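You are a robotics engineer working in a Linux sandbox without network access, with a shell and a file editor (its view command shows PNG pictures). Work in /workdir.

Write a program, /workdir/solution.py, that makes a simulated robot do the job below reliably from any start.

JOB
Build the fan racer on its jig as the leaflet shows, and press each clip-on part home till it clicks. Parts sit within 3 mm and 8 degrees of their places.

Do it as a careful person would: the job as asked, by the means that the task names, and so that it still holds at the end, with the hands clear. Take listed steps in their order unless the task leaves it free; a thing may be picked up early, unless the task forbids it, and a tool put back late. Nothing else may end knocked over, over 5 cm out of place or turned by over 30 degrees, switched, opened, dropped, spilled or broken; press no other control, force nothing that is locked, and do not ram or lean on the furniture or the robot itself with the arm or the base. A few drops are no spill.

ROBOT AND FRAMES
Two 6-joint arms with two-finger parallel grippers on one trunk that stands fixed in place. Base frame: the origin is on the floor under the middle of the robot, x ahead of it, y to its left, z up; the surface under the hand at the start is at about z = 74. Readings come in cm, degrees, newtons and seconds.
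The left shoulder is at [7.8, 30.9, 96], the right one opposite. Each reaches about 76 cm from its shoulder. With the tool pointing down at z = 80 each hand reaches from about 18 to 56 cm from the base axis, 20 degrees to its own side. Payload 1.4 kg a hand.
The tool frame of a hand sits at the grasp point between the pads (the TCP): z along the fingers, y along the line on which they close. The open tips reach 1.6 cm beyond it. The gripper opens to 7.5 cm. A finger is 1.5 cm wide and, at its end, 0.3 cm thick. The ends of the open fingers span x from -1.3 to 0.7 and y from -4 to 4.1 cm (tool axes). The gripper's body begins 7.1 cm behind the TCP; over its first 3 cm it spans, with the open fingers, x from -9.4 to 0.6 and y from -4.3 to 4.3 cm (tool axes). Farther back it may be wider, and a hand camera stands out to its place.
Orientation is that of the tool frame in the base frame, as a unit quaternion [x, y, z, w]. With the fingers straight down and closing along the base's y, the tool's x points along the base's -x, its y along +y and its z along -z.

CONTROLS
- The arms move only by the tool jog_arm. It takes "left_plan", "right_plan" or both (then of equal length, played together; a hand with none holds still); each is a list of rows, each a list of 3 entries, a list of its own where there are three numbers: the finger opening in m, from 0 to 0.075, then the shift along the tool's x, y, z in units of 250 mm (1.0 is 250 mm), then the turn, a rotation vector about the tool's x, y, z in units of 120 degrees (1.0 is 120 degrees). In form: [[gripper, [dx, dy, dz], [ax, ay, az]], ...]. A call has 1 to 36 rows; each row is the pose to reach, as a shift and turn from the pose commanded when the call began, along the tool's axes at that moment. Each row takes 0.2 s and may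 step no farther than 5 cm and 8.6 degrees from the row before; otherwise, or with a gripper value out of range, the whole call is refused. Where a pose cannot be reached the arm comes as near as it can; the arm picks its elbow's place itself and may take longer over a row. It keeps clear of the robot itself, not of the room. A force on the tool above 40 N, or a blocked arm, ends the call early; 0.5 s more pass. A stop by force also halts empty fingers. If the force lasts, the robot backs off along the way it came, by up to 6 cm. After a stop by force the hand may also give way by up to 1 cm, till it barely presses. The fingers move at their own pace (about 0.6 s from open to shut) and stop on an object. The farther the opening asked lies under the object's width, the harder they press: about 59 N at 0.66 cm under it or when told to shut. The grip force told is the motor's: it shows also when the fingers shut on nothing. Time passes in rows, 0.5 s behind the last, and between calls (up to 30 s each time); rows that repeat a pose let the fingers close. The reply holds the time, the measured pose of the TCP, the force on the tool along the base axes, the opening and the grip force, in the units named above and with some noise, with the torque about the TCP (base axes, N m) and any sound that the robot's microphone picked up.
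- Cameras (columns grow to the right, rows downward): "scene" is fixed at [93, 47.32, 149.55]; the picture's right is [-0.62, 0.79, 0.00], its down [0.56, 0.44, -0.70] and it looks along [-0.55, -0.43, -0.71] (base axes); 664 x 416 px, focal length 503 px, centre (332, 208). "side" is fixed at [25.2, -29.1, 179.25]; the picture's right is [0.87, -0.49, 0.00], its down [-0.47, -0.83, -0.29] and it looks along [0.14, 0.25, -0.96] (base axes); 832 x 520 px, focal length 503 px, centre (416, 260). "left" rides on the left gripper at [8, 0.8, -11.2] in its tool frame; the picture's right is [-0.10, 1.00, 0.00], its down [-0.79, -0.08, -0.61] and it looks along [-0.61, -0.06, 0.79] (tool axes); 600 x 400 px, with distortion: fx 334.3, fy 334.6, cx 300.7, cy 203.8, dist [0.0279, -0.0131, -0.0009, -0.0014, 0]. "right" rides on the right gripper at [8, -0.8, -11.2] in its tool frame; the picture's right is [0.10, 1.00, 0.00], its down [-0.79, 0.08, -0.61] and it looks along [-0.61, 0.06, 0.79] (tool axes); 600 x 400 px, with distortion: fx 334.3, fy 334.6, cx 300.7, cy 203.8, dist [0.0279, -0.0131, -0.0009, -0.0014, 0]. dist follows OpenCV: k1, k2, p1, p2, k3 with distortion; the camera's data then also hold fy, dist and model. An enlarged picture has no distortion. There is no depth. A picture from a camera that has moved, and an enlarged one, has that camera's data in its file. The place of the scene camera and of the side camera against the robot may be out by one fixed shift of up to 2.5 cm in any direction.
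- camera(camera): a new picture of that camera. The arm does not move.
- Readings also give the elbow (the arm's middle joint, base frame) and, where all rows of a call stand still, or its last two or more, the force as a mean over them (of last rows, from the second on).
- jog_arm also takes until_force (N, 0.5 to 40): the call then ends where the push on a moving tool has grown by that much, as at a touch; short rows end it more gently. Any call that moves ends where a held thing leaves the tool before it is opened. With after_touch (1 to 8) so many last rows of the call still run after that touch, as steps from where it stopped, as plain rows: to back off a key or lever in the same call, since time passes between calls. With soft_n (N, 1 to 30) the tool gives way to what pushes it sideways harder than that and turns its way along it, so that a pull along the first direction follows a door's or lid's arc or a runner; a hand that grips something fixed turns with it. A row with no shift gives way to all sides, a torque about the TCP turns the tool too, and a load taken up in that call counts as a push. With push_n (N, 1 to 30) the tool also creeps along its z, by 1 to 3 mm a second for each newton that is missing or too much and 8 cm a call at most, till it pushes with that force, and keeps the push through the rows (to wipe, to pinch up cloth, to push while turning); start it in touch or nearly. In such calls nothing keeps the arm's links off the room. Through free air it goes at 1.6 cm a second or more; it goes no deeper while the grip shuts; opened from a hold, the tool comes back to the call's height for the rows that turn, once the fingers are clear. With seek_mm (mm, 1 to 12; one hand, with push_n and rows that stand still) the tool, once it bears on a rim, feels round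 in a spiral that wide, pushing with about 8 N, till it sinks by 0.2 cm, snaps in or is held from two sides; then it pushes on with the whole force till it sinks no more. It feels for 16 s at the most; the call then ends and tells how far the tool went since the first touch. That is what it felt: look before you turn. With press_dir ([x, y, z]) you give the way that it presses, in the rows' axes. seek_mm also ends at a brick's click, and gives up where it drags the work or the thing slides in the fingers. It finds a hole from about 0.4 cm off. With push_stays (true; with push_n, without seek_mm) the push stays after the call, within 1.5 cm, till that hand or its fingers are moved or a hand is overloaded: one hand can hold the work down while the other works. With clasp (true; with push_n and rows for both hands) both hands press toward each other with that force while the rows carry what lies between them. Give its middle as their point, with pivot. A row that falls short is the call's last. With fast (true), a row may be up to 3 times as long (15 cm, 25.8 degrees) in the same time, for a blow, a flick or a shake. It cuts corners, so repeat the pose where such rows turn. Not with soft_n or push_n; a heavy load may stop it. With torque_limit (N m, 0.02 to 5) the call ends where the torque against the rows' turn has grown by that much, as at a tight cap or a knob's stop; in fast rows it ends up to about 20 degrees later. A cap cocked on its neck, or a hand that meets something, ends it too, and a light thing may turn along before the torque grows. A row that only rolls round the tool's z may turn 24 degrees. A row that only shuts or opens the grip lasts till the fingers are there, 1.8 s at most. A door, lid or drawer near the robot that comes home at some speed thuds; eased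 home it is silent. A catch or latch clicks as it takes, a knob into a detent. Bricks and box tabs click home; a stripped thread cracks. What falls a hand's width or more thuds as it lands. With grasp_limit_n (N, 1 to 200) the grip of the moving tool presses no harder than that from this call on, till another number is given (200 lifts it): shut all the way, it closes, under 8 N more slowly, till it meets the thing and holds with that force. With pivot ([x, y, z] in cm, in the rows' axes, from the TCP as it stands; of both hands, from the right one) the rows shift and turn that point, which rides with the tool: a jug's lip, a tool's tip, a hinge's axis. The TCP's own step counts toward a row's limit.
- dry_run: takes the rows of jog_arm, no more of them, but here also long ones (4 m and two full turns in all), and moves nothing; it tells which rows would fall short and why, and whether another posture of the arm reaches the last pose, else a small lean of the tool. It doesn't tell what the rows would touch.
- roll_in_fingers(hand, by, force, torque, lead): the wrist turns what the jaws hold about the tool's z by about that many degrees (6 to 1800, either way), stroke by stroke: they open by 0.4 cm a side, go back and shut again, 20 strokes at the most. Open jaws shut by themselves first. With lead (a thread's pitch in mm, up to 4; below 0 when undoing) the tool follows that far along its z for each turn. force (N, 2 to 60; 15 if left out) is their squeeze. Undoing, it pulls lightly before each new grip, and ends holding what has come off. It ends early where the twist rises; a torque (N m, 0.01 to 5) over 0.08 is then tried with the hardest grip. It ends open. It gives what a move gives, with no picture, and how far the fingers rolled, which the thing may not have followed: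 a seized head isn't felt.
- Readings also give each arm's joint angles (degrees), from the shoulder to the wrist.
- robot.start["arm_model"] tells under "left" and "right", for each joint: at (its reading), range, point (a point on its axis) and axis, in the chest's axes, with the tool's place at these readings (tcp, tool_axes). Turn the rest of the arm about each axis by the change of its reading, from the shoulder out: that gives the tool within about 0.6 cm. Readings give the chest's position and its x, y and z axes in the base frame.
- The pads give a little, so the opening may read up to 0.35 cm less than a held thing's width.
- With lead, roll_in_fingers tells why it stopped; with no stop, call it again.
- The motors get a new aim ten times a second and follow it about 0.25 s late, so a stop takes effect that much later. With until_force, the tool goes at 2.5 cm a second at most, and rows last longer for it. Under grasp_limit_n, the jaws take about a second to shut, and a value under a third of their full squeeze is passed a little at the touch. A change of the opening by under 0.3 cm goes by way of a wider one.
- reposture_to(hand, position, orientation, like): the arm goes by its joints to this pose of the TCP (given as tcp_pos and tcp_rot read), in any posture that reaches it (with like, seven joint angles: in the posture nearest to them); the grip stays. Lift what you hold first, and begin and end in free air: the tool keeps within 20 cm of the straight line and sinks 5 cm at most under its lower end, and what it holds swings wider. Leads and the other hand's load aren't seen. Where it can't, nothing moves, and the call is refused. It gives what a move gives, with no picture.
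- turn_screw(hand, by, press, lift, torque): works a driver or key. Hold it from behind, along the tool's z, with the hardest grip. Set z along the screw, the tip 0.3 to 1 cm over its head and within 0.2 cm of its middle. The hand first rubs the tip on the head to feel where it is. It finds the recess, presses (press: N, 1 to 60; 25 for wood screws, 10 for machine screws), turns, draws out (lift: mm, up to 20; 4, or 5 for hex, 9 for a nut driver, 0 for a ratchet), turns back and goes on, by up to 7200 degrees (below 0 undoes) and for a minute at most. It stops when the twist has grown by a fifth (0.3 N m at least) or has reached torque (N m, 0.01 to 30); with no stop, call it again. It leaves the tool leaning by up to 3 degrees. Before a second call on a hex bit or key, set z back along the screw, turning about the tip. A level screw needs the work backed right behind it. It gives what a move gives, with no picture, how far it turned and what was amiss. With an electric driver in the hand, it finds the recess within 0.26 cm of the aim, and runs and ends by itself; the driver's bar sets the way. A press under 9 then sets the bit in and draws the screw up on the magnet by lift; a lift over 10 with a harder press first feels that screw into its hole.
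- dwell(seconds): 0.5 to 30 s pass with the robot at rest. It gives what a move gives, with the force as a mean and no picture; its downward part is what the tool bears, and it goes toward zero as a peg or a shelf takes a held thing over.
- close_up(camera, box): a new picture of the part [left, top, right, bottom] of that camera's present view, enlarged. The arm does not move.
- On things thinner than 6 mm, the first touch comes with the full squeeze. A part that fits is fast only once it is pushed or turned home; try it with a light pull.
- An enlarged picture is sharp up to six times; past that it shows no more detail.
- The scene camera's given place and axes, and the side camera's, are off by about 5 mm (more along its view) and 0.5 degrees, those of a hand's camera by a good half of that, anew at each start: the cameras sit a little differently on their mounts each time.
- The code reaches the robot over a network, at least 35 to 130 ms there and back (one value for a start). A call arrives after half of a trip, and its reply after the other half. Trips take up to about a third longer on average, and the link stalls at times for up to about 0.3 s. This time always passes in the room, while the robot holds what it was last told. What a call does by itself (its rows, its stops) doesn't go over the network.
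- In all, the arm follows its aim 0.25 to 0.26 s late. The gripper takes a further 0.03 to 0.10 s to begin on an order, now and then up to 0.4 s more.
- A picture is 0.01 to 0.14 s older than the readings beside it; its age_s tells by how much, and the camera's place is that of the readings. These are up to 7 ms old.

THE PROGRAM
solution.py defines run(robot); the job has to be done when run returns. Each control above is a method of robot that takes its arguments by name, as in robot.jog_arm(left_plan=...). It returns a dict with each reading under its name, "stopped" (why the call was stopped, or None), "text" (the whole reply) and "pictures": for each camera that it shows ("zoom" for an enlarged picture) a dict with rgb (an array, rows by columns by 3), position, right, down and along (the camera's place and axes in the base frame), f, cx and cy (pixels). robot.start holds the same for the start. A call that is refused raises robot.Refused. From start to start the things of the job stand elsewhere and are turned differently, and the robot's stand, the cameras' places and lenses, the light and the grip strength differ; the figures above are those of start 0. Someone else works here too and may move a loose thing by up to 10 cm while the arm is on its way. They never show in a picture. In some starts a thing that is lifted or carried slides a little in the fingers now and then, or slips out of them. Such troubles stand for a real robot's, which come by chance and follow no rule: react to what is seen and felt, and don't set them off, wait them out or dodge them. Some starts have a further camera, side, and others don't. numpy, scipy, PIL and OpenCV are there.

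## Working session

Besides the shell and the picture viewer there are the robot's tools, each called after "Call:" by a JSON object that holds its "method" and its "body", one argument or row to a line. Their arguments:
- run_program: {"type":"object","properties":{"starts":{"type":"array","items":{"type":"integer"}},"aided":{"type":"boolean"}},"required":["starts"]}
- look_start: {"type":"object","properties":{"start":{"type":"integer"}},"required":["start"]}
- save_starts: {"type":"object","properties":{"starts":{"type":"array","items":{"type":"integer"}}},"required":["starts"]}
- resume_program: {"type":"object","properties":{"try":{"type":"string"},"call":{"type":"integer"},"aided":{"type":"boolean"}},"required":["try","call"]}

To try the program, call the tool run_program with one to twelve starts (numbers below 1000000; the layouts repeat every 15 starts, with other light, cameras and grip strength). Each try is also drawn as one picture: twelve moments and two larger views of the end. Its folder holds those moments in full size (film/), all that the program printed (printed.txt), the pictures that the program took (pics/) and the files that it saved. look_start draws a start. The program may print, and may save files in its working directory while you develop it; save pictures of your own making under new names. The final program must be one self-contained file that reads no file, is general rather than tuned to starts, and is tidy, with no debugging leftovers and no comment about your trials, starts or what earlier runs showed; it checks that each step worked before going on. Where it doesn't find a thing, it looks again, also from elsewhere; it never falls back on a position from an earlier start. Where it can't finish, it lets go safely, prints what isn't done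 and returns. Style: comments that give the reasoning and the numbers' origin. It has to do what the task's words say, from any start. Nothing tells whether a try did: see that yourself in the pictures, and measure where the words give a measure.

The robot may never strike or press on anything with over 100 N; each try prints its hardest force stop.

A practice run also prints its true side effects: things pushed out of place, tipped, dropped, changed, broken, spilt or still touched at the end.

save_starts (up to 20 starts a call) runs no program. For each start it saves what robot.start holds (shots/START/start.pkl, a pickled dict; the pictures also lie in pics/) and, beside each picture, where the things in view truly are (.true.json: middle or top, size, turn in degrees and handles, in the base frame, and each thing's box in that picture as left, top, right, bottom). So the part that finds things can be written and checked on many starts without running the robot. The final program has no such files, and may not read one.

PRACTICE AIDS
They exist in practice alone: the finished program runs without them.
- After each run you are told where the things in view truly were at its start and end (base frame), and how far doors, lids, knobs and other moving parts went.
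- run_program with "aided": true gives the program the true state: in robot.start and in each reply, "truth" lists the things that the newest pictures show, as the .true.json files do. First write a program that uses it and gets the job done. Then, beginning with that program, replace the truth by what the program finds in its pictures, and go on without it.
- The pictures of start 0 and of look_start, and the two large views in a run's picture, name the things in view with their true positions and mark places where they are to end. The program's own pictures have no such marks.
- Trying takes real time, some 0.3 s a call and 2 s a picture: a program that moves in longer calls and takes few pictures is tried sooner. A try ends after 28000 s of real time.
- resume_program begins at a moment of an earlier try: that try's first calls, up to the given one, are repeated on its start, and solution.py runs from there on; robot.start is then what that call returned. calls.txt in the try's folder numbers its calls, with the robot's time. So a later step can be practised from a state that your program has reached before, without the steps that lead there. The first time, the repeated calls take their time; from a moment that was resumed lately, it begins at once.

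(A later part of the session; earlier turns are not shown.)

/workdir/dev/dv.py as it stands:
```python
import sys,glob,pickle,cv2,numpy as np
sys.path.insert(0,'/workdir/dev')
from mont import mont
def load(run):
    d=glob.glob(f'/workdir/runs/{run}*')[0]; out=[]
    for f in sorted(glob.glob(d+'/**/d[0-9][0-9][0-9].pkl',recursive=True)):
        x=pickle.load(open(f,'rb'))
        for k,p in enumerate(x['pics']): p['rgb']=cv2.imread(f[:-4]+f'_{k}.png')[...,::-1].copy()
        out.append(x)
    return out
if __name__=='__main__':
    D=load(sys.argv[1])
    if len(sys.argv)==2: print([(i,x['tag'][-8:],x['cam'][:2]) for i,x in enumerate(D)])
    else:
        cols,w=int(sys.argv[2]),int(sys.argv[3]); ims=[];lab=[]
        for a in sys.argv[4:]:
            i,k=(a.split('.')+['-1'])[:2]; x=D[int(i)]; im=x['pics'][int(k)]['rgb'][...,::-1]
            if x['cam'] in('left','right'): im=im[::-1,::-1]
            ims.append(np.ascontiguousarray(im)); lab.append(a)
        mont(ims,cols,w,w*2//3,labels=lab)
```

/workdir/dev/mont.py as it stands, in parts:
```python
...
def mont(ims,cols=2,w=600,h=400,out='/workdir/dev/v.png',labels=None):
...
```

View /workdir/dev/leaf1.png

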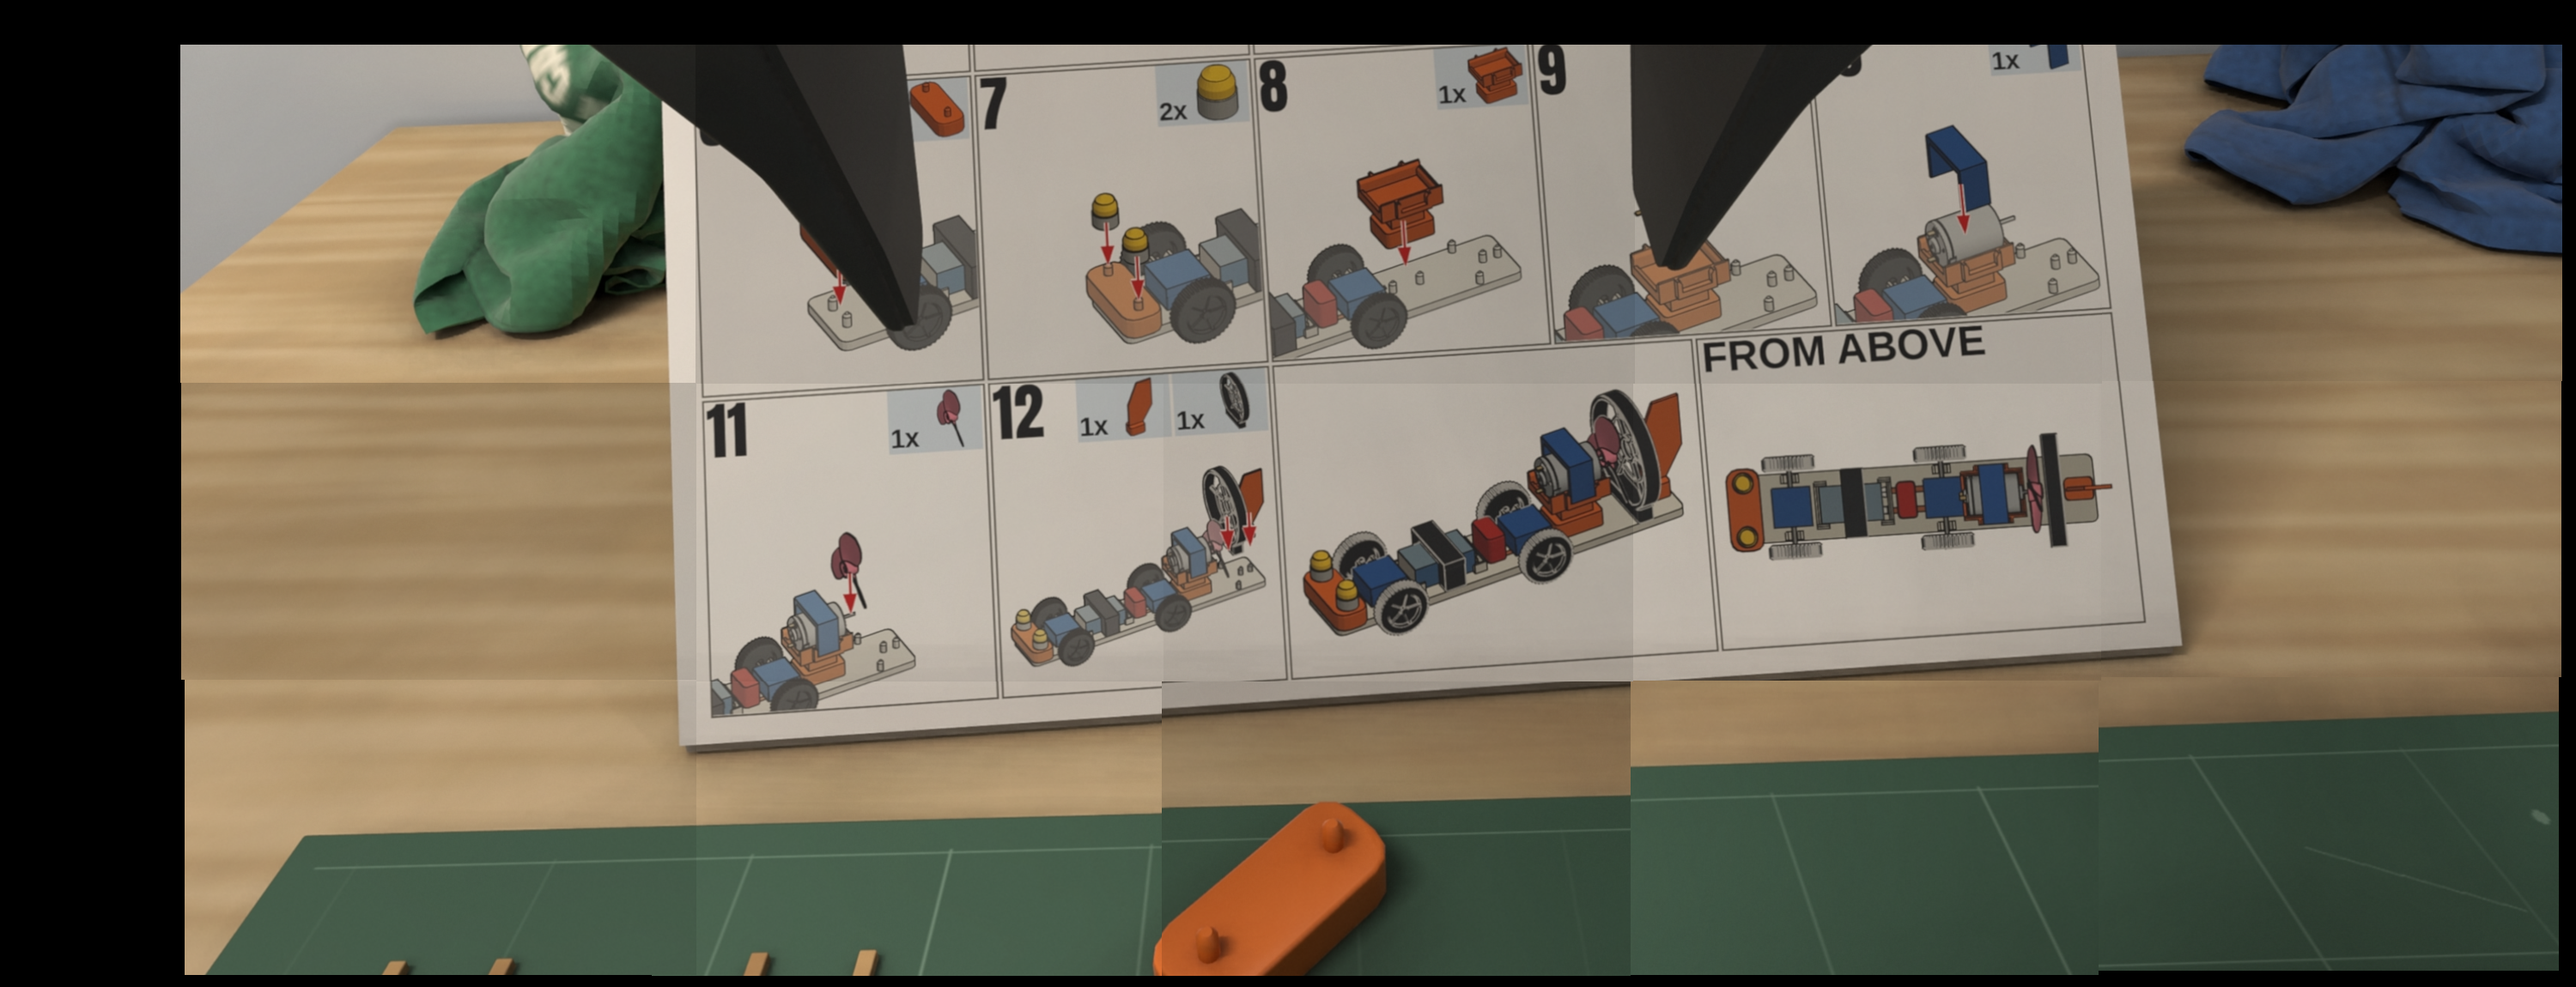

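View /workdir/dev/leaf2.png

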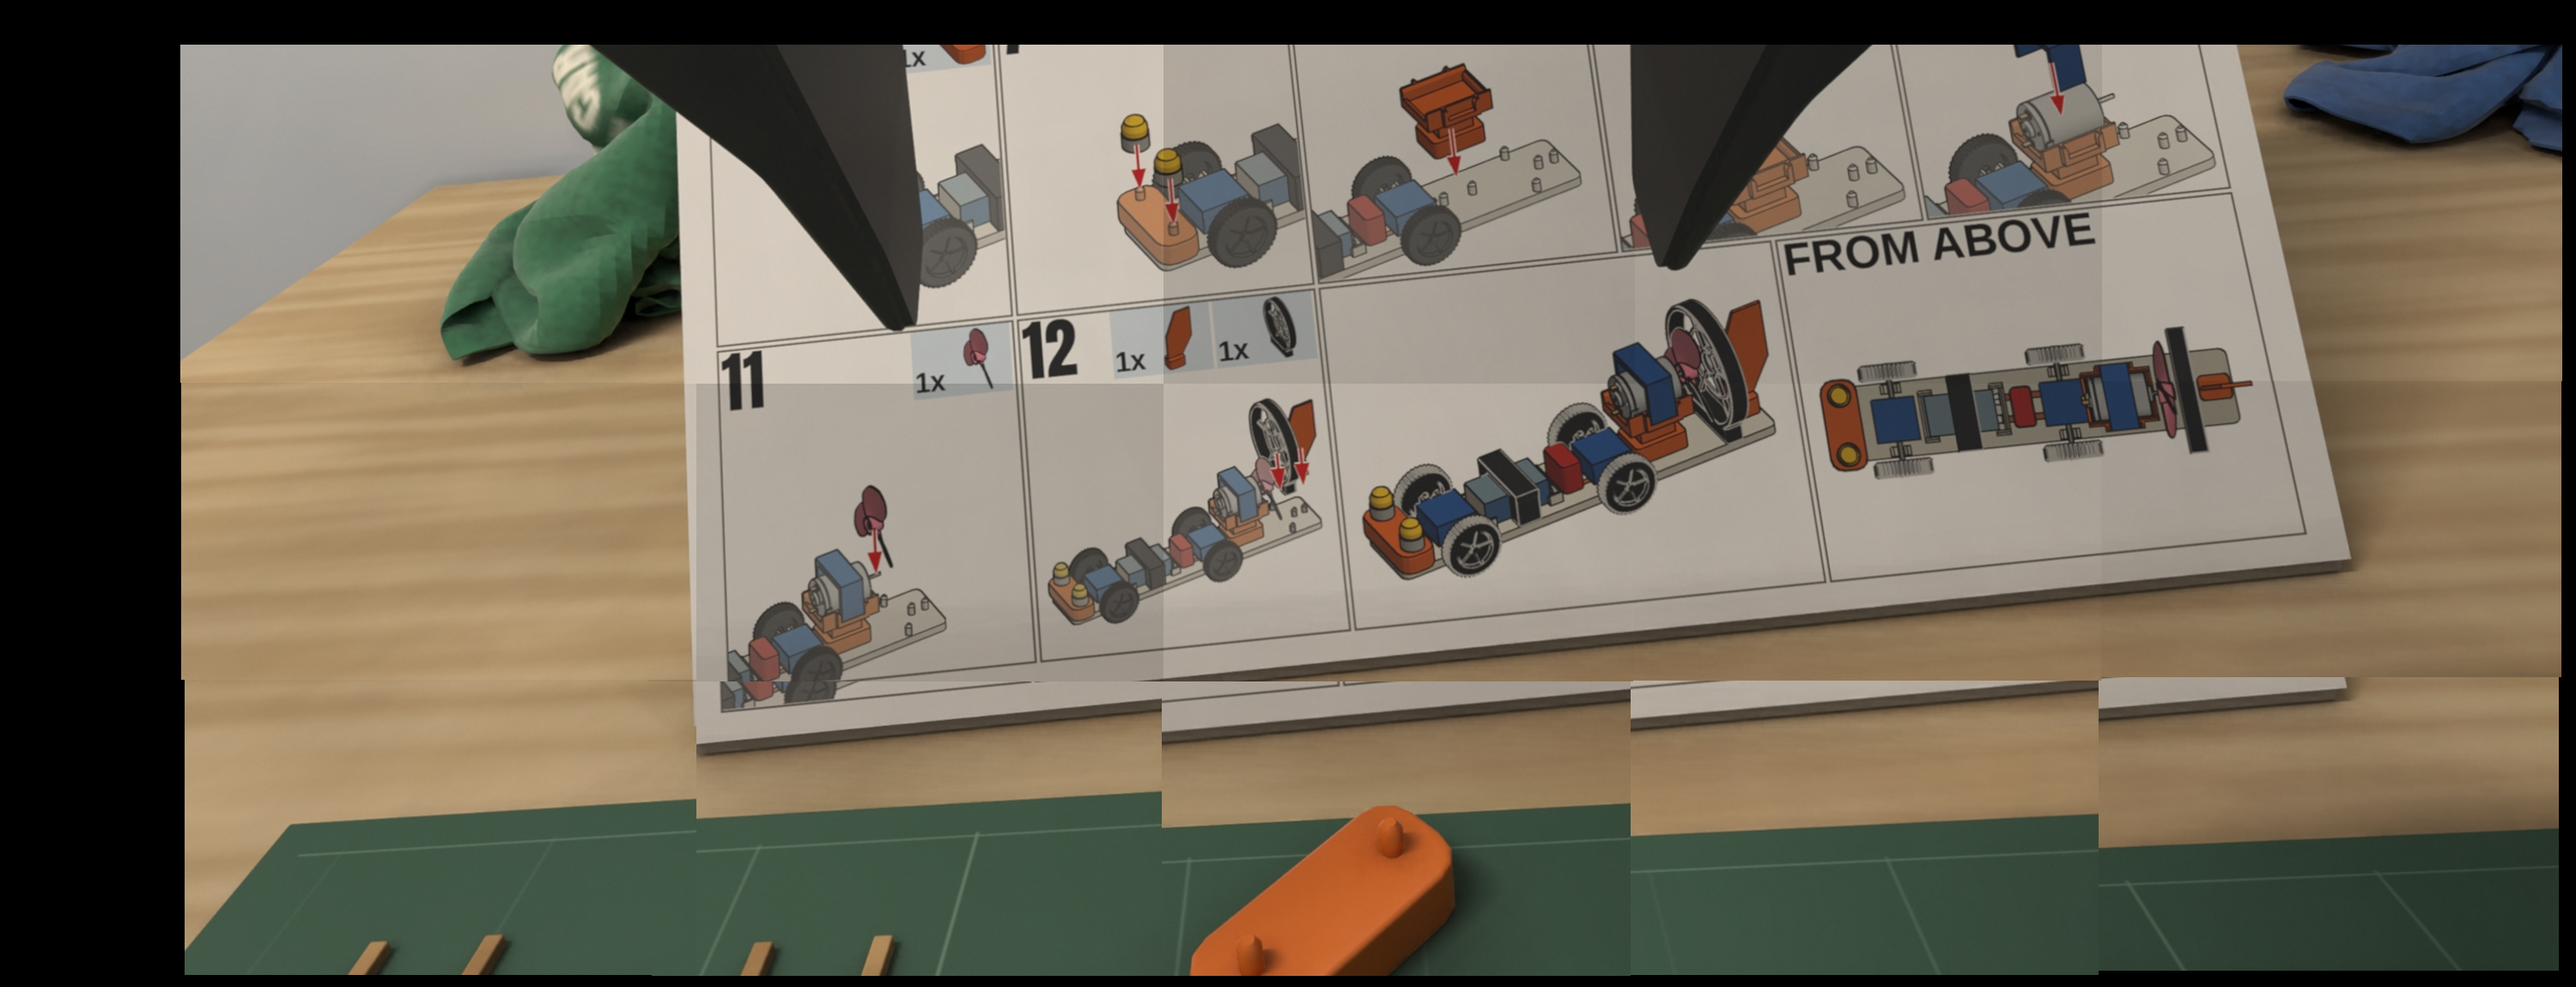

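```bash
cd /workdir; cat dev/mont.py; python dev/dv.py 005; python dev/dv.py 005 3 600 26 27 28 32 33 34 35 36 37; cp dev/v.png dev/v1.png; python dev/dv.py 005 3 600 41 42 43 44 45 47 50 51 52; cp dev/v.png dev/v2.png
```

```text
import cv2,numpy as np,sys
def mont(ims,cols=2,w=600,h=400,out='/workdir/dev/v.png',labels=None):
    cells=[]
    for k,i in enumerate(ims):
        s=min(w/i.shape[1],h/i.shape[0]); j=cv2.resize(i,None,fx=s,fy=s,interpolation=cv2.INTER_AREA if s<1 else cv2.INTER_CUBIC) if abs(s-1)>.02 else i
        c=np.zeros((h,w,3),np.uint8); j=j[:h,:w]; c[:j.shape[0],:j.shape[1]]=j
        if labels: cv2.putText(c,str(labels[k]),(3,14),0,.45,(0,255,255),1)
        cells.append(c)
    while len(cells)%cols: cells.append(np.zeros((h,w,3),np.uint8))
    cv2.imwrite(out,np.vstack([np.hstack(cells[i:i+cols]) for i in range(0,len(cells),cols)]))
if __name__=='__main__':
    import glob,os
    a=sys.argv[1:]; flip='-f' in a; a=[x for x in a if x!='-f']
    run=glob.glob(f'/workdir/runs/{a[0]}*')[0]; cols=int(a[1]); w=int(a[2])
    fs=[f for n in a[3:] for f in sorted(glob.glob(f'{run}/pics/{int(n):03d}_*.png'))]
    ims=[cv2.imread(f) for f in fs]
    if flip: ims=[np.ascontiguousarray(i[::-1,::-1]) for i in ims]
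    mont(ims,cols,w,w*2//3,labels=[os.path.basename(f)[:-4] for f in fs])
[(0, 'full', 'sc'), (1, 'chassis', 'sc'), (2, 'chassis', 'sc'), (3, 'chassis', 'sc'), (4, 'er motor', 'sc'), (5, 'or pylon', 'sc'), (6, 'or clamp', 'sc'), (7, 'ropeller', 'sc'), (8, 'an guard', 'sc'), (9, 'tail fin', 'sc'), (10, 'full', 'si'), (11, 'chassis', 'si'), (12, 'chassis', 'si'), (13, 'chassis', 'si'), (14, 'er motor', 'si'), (15, 'or pylon', 'si'), (16, 'or clamp', 'si'), (17, 'ropeller', 'si'), (18, 'an guard', 'si'), (19, 'tail fin', 'si'), (20, 'chassis', 'le'), (21, 'chassis', 'le'), (22, 'chassis', 'le'), (23, 'chassis', 'le'), (24, 'chassis', 'le'), (25, 'chassis', 'le'), (26, 'heel set', 'le'), (27, 'heel set', 'le'), (28, 'heel set', 'le'), (29, 'heel set', 'le'), (30, 'heel set', 'le'), (31, 'heel set', 'le'), (32, ' battery', 'le'), (33, ' battery', 'le'), (34, ' battery', 'le'), (35, 'e keeper', 'le'), (36, 'e keeper', 'le'), (37, 'e keeper', 'le'), (38, 'e keeper', 'le'), (39, 'e keeper', 'le'), (40, 'e keeper', 'le'), (41, 'bumper', 'le'), (42, 'bumper', 'le'), (43, 'bumper', 'le'), (44, 'ker lamp', 'le'), (45, 'ker lamp', 'le'), (46, 'ker lamp', 'le'), (47, 'ker lamp', 'le'), (48, 'ker lamp', 'le'), (49, 'ker lamp', 'le'), (50, 'ry strap', 'le'), (51, 'ry strap', 'le'), (52, 'ry strap', 'le'), (53, 'r jumper', 'le'), (54, 'r jumper', 'le'), (55, 'r jumper', 'le'), (56, 'chassis', 'ri'), (57, 'chassis', 'ri'), (58, 'chassis', 'ri'), (59, 'an guard', 'ri'), (60, 'an guard', 'ri'), (61, 'an guard', 'ri'), (62, 'tail fin', 'ri'), (63, 'tail fin', 'ri'), (64, 'tail fin', 'ri')]
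```

View /workdir/dev/v1.png

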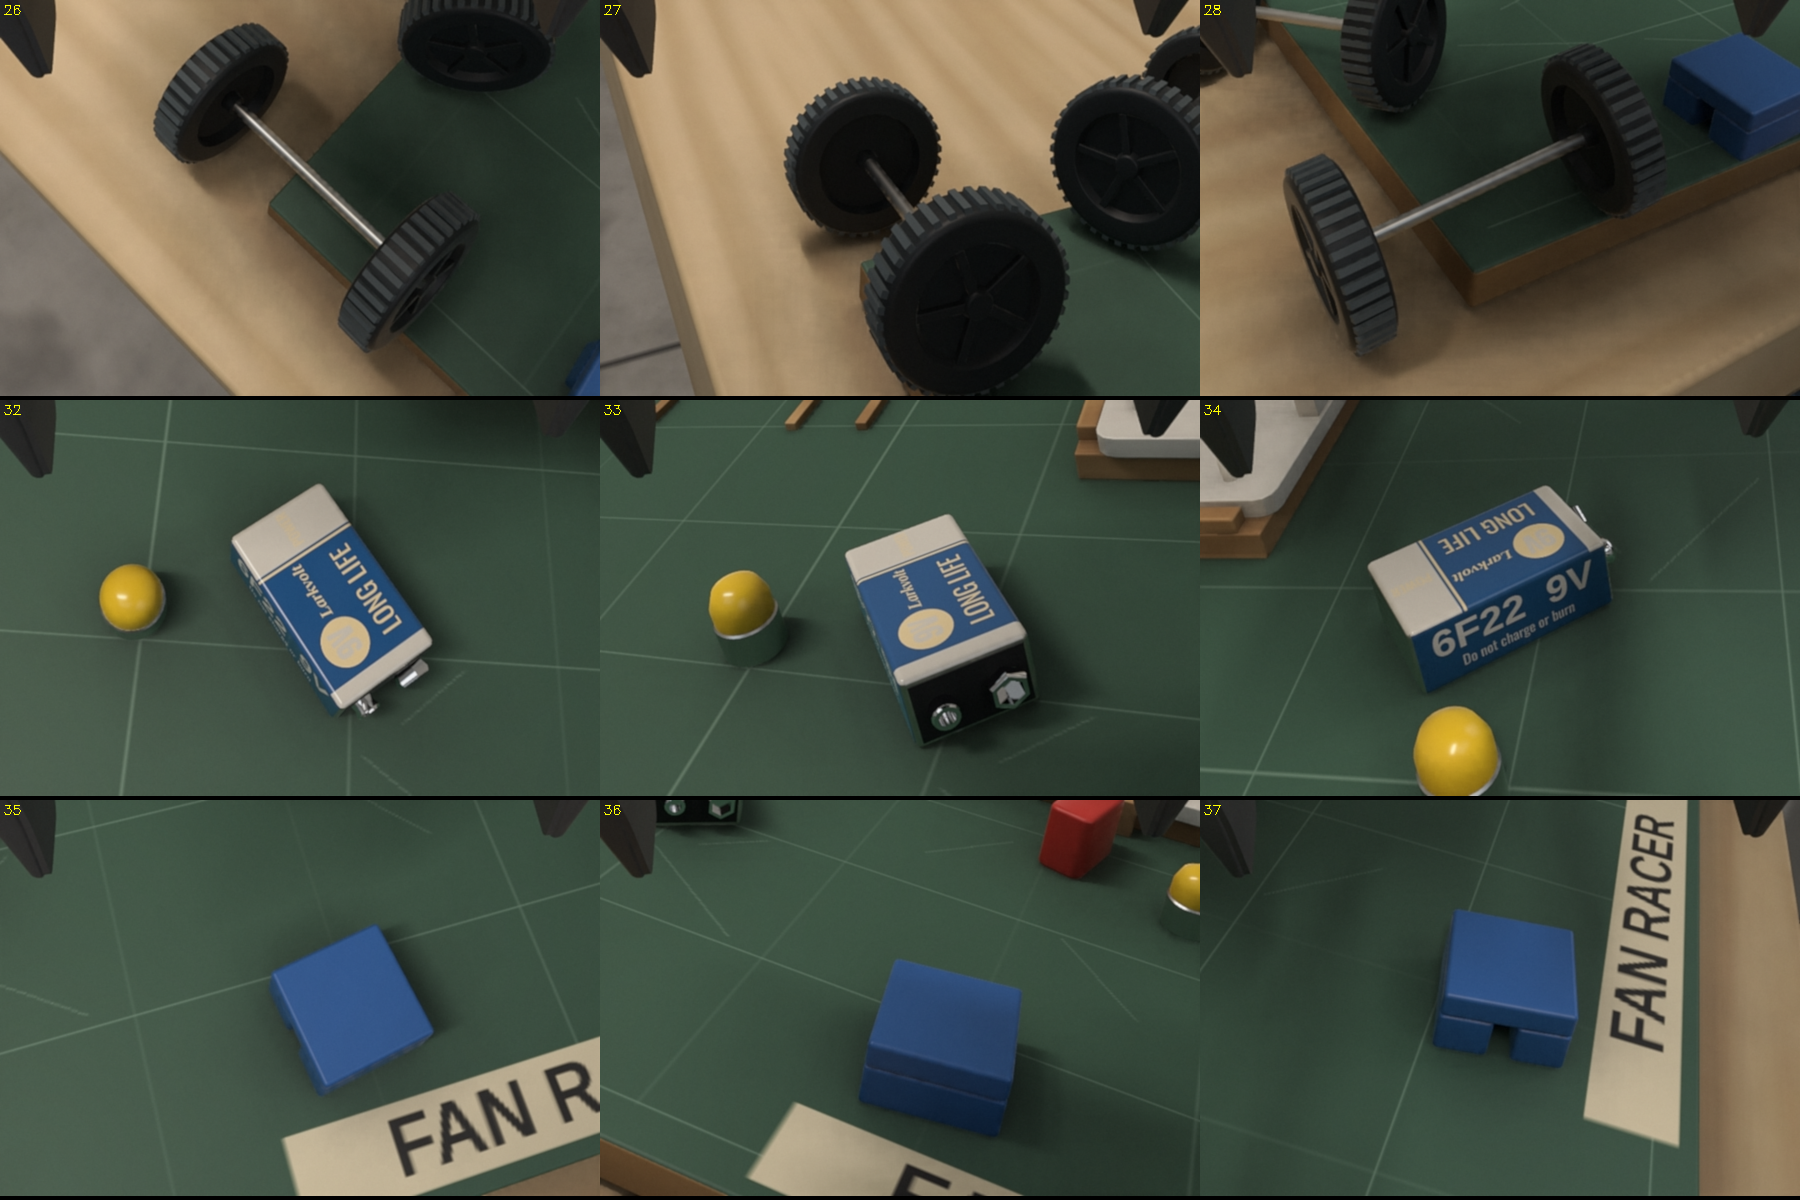

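View /workdir/dev/v2.png

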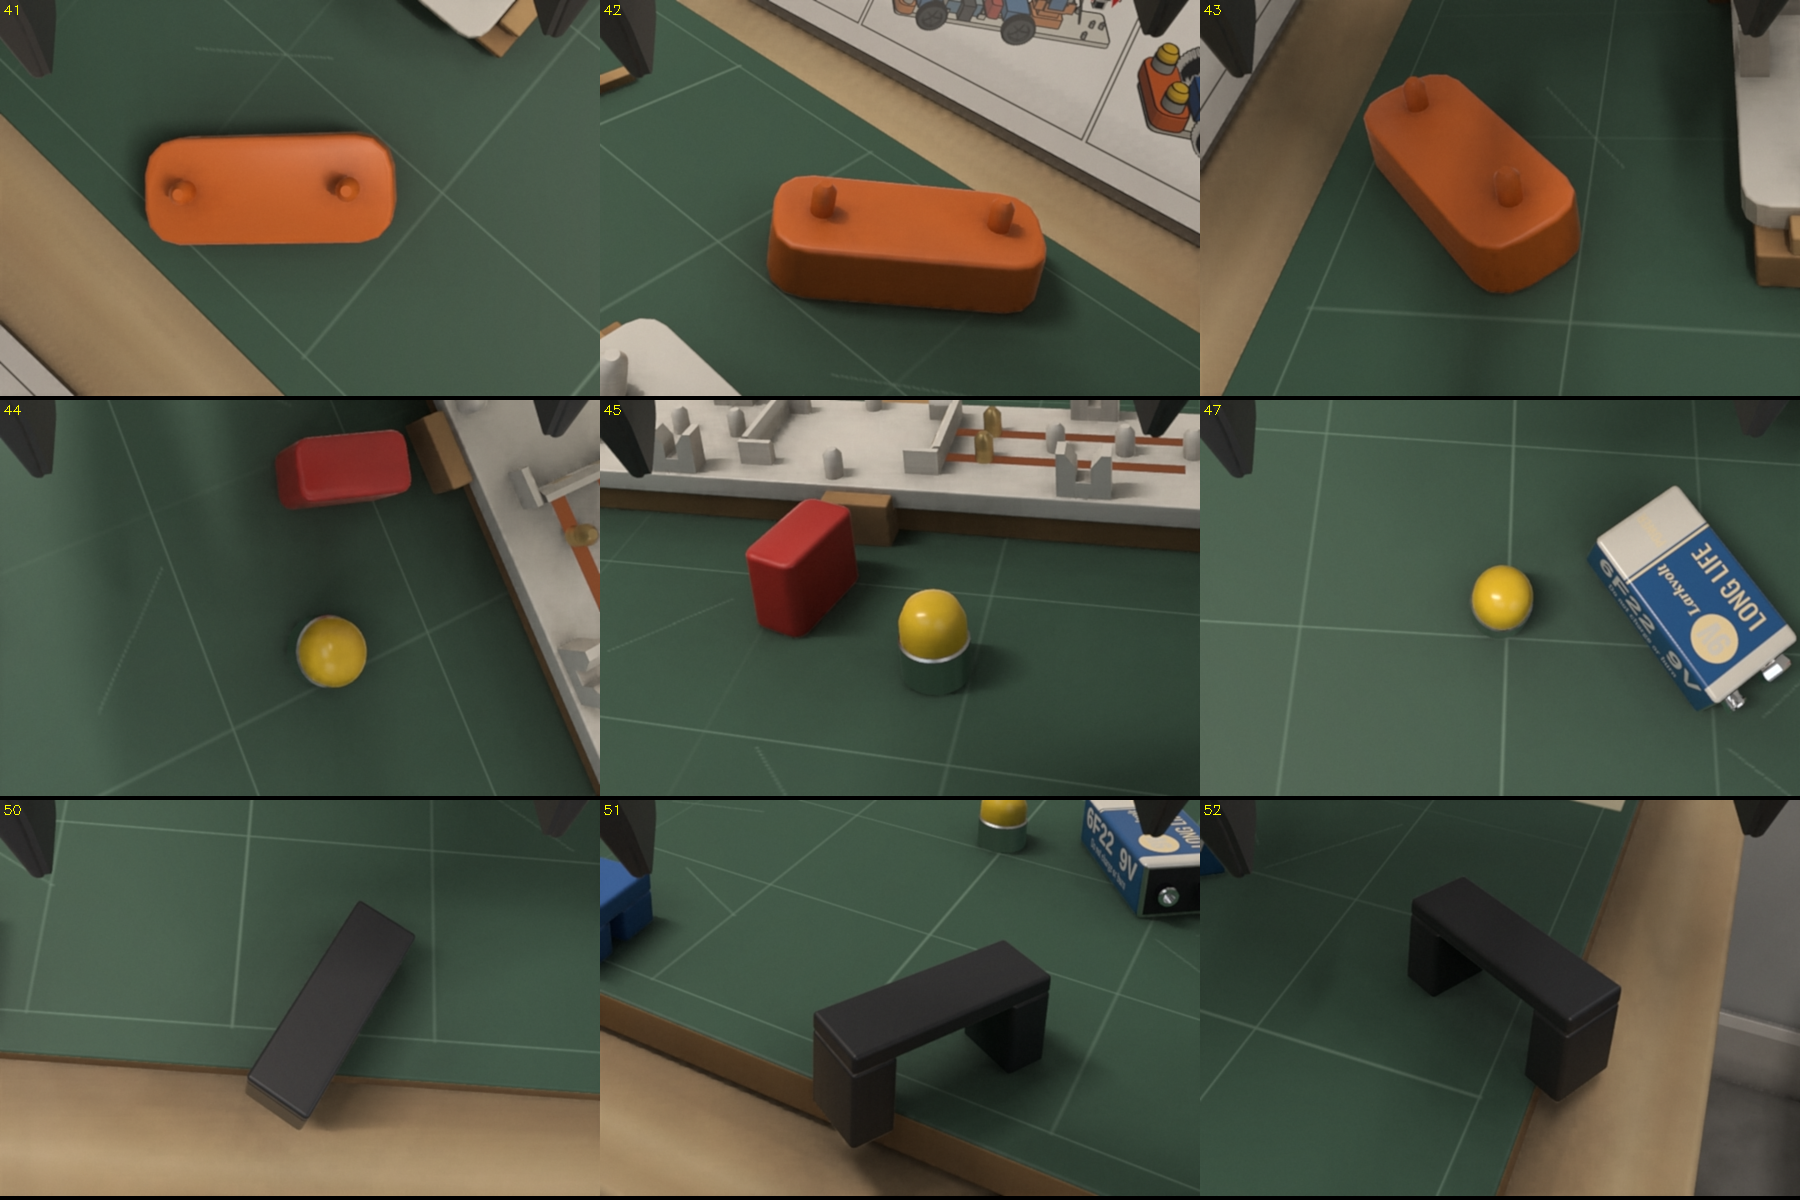

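```bash
cd /workdir; python dev/dv.py 007_start2 4 500 0 1 2 3 4 5 6 7 8 9 10 11 12 13 14 15; cp dev/v.png dev/v1.png; python - <<'E'
import sys; sys.path.insert(0,'dev')
from dv import *
ims=[];lab=[]
for run,ids in (('006_start13',(0,1,2,3)),('006_start8',(4,5,6,7,8,9,10,11)),('007_start10',(4,5,6,7))):
    D=load(run)
    for i in ids: ims.append(np.ascontiguousarray(D[i]['pics'][-1]['rgb'][::-1,::-1,::-1])); lab.append(f'{run}.{i}')
mont(ims,4,500,333,out='dev/v2.png',labels=lab)
E
```

```text
(no output)
```

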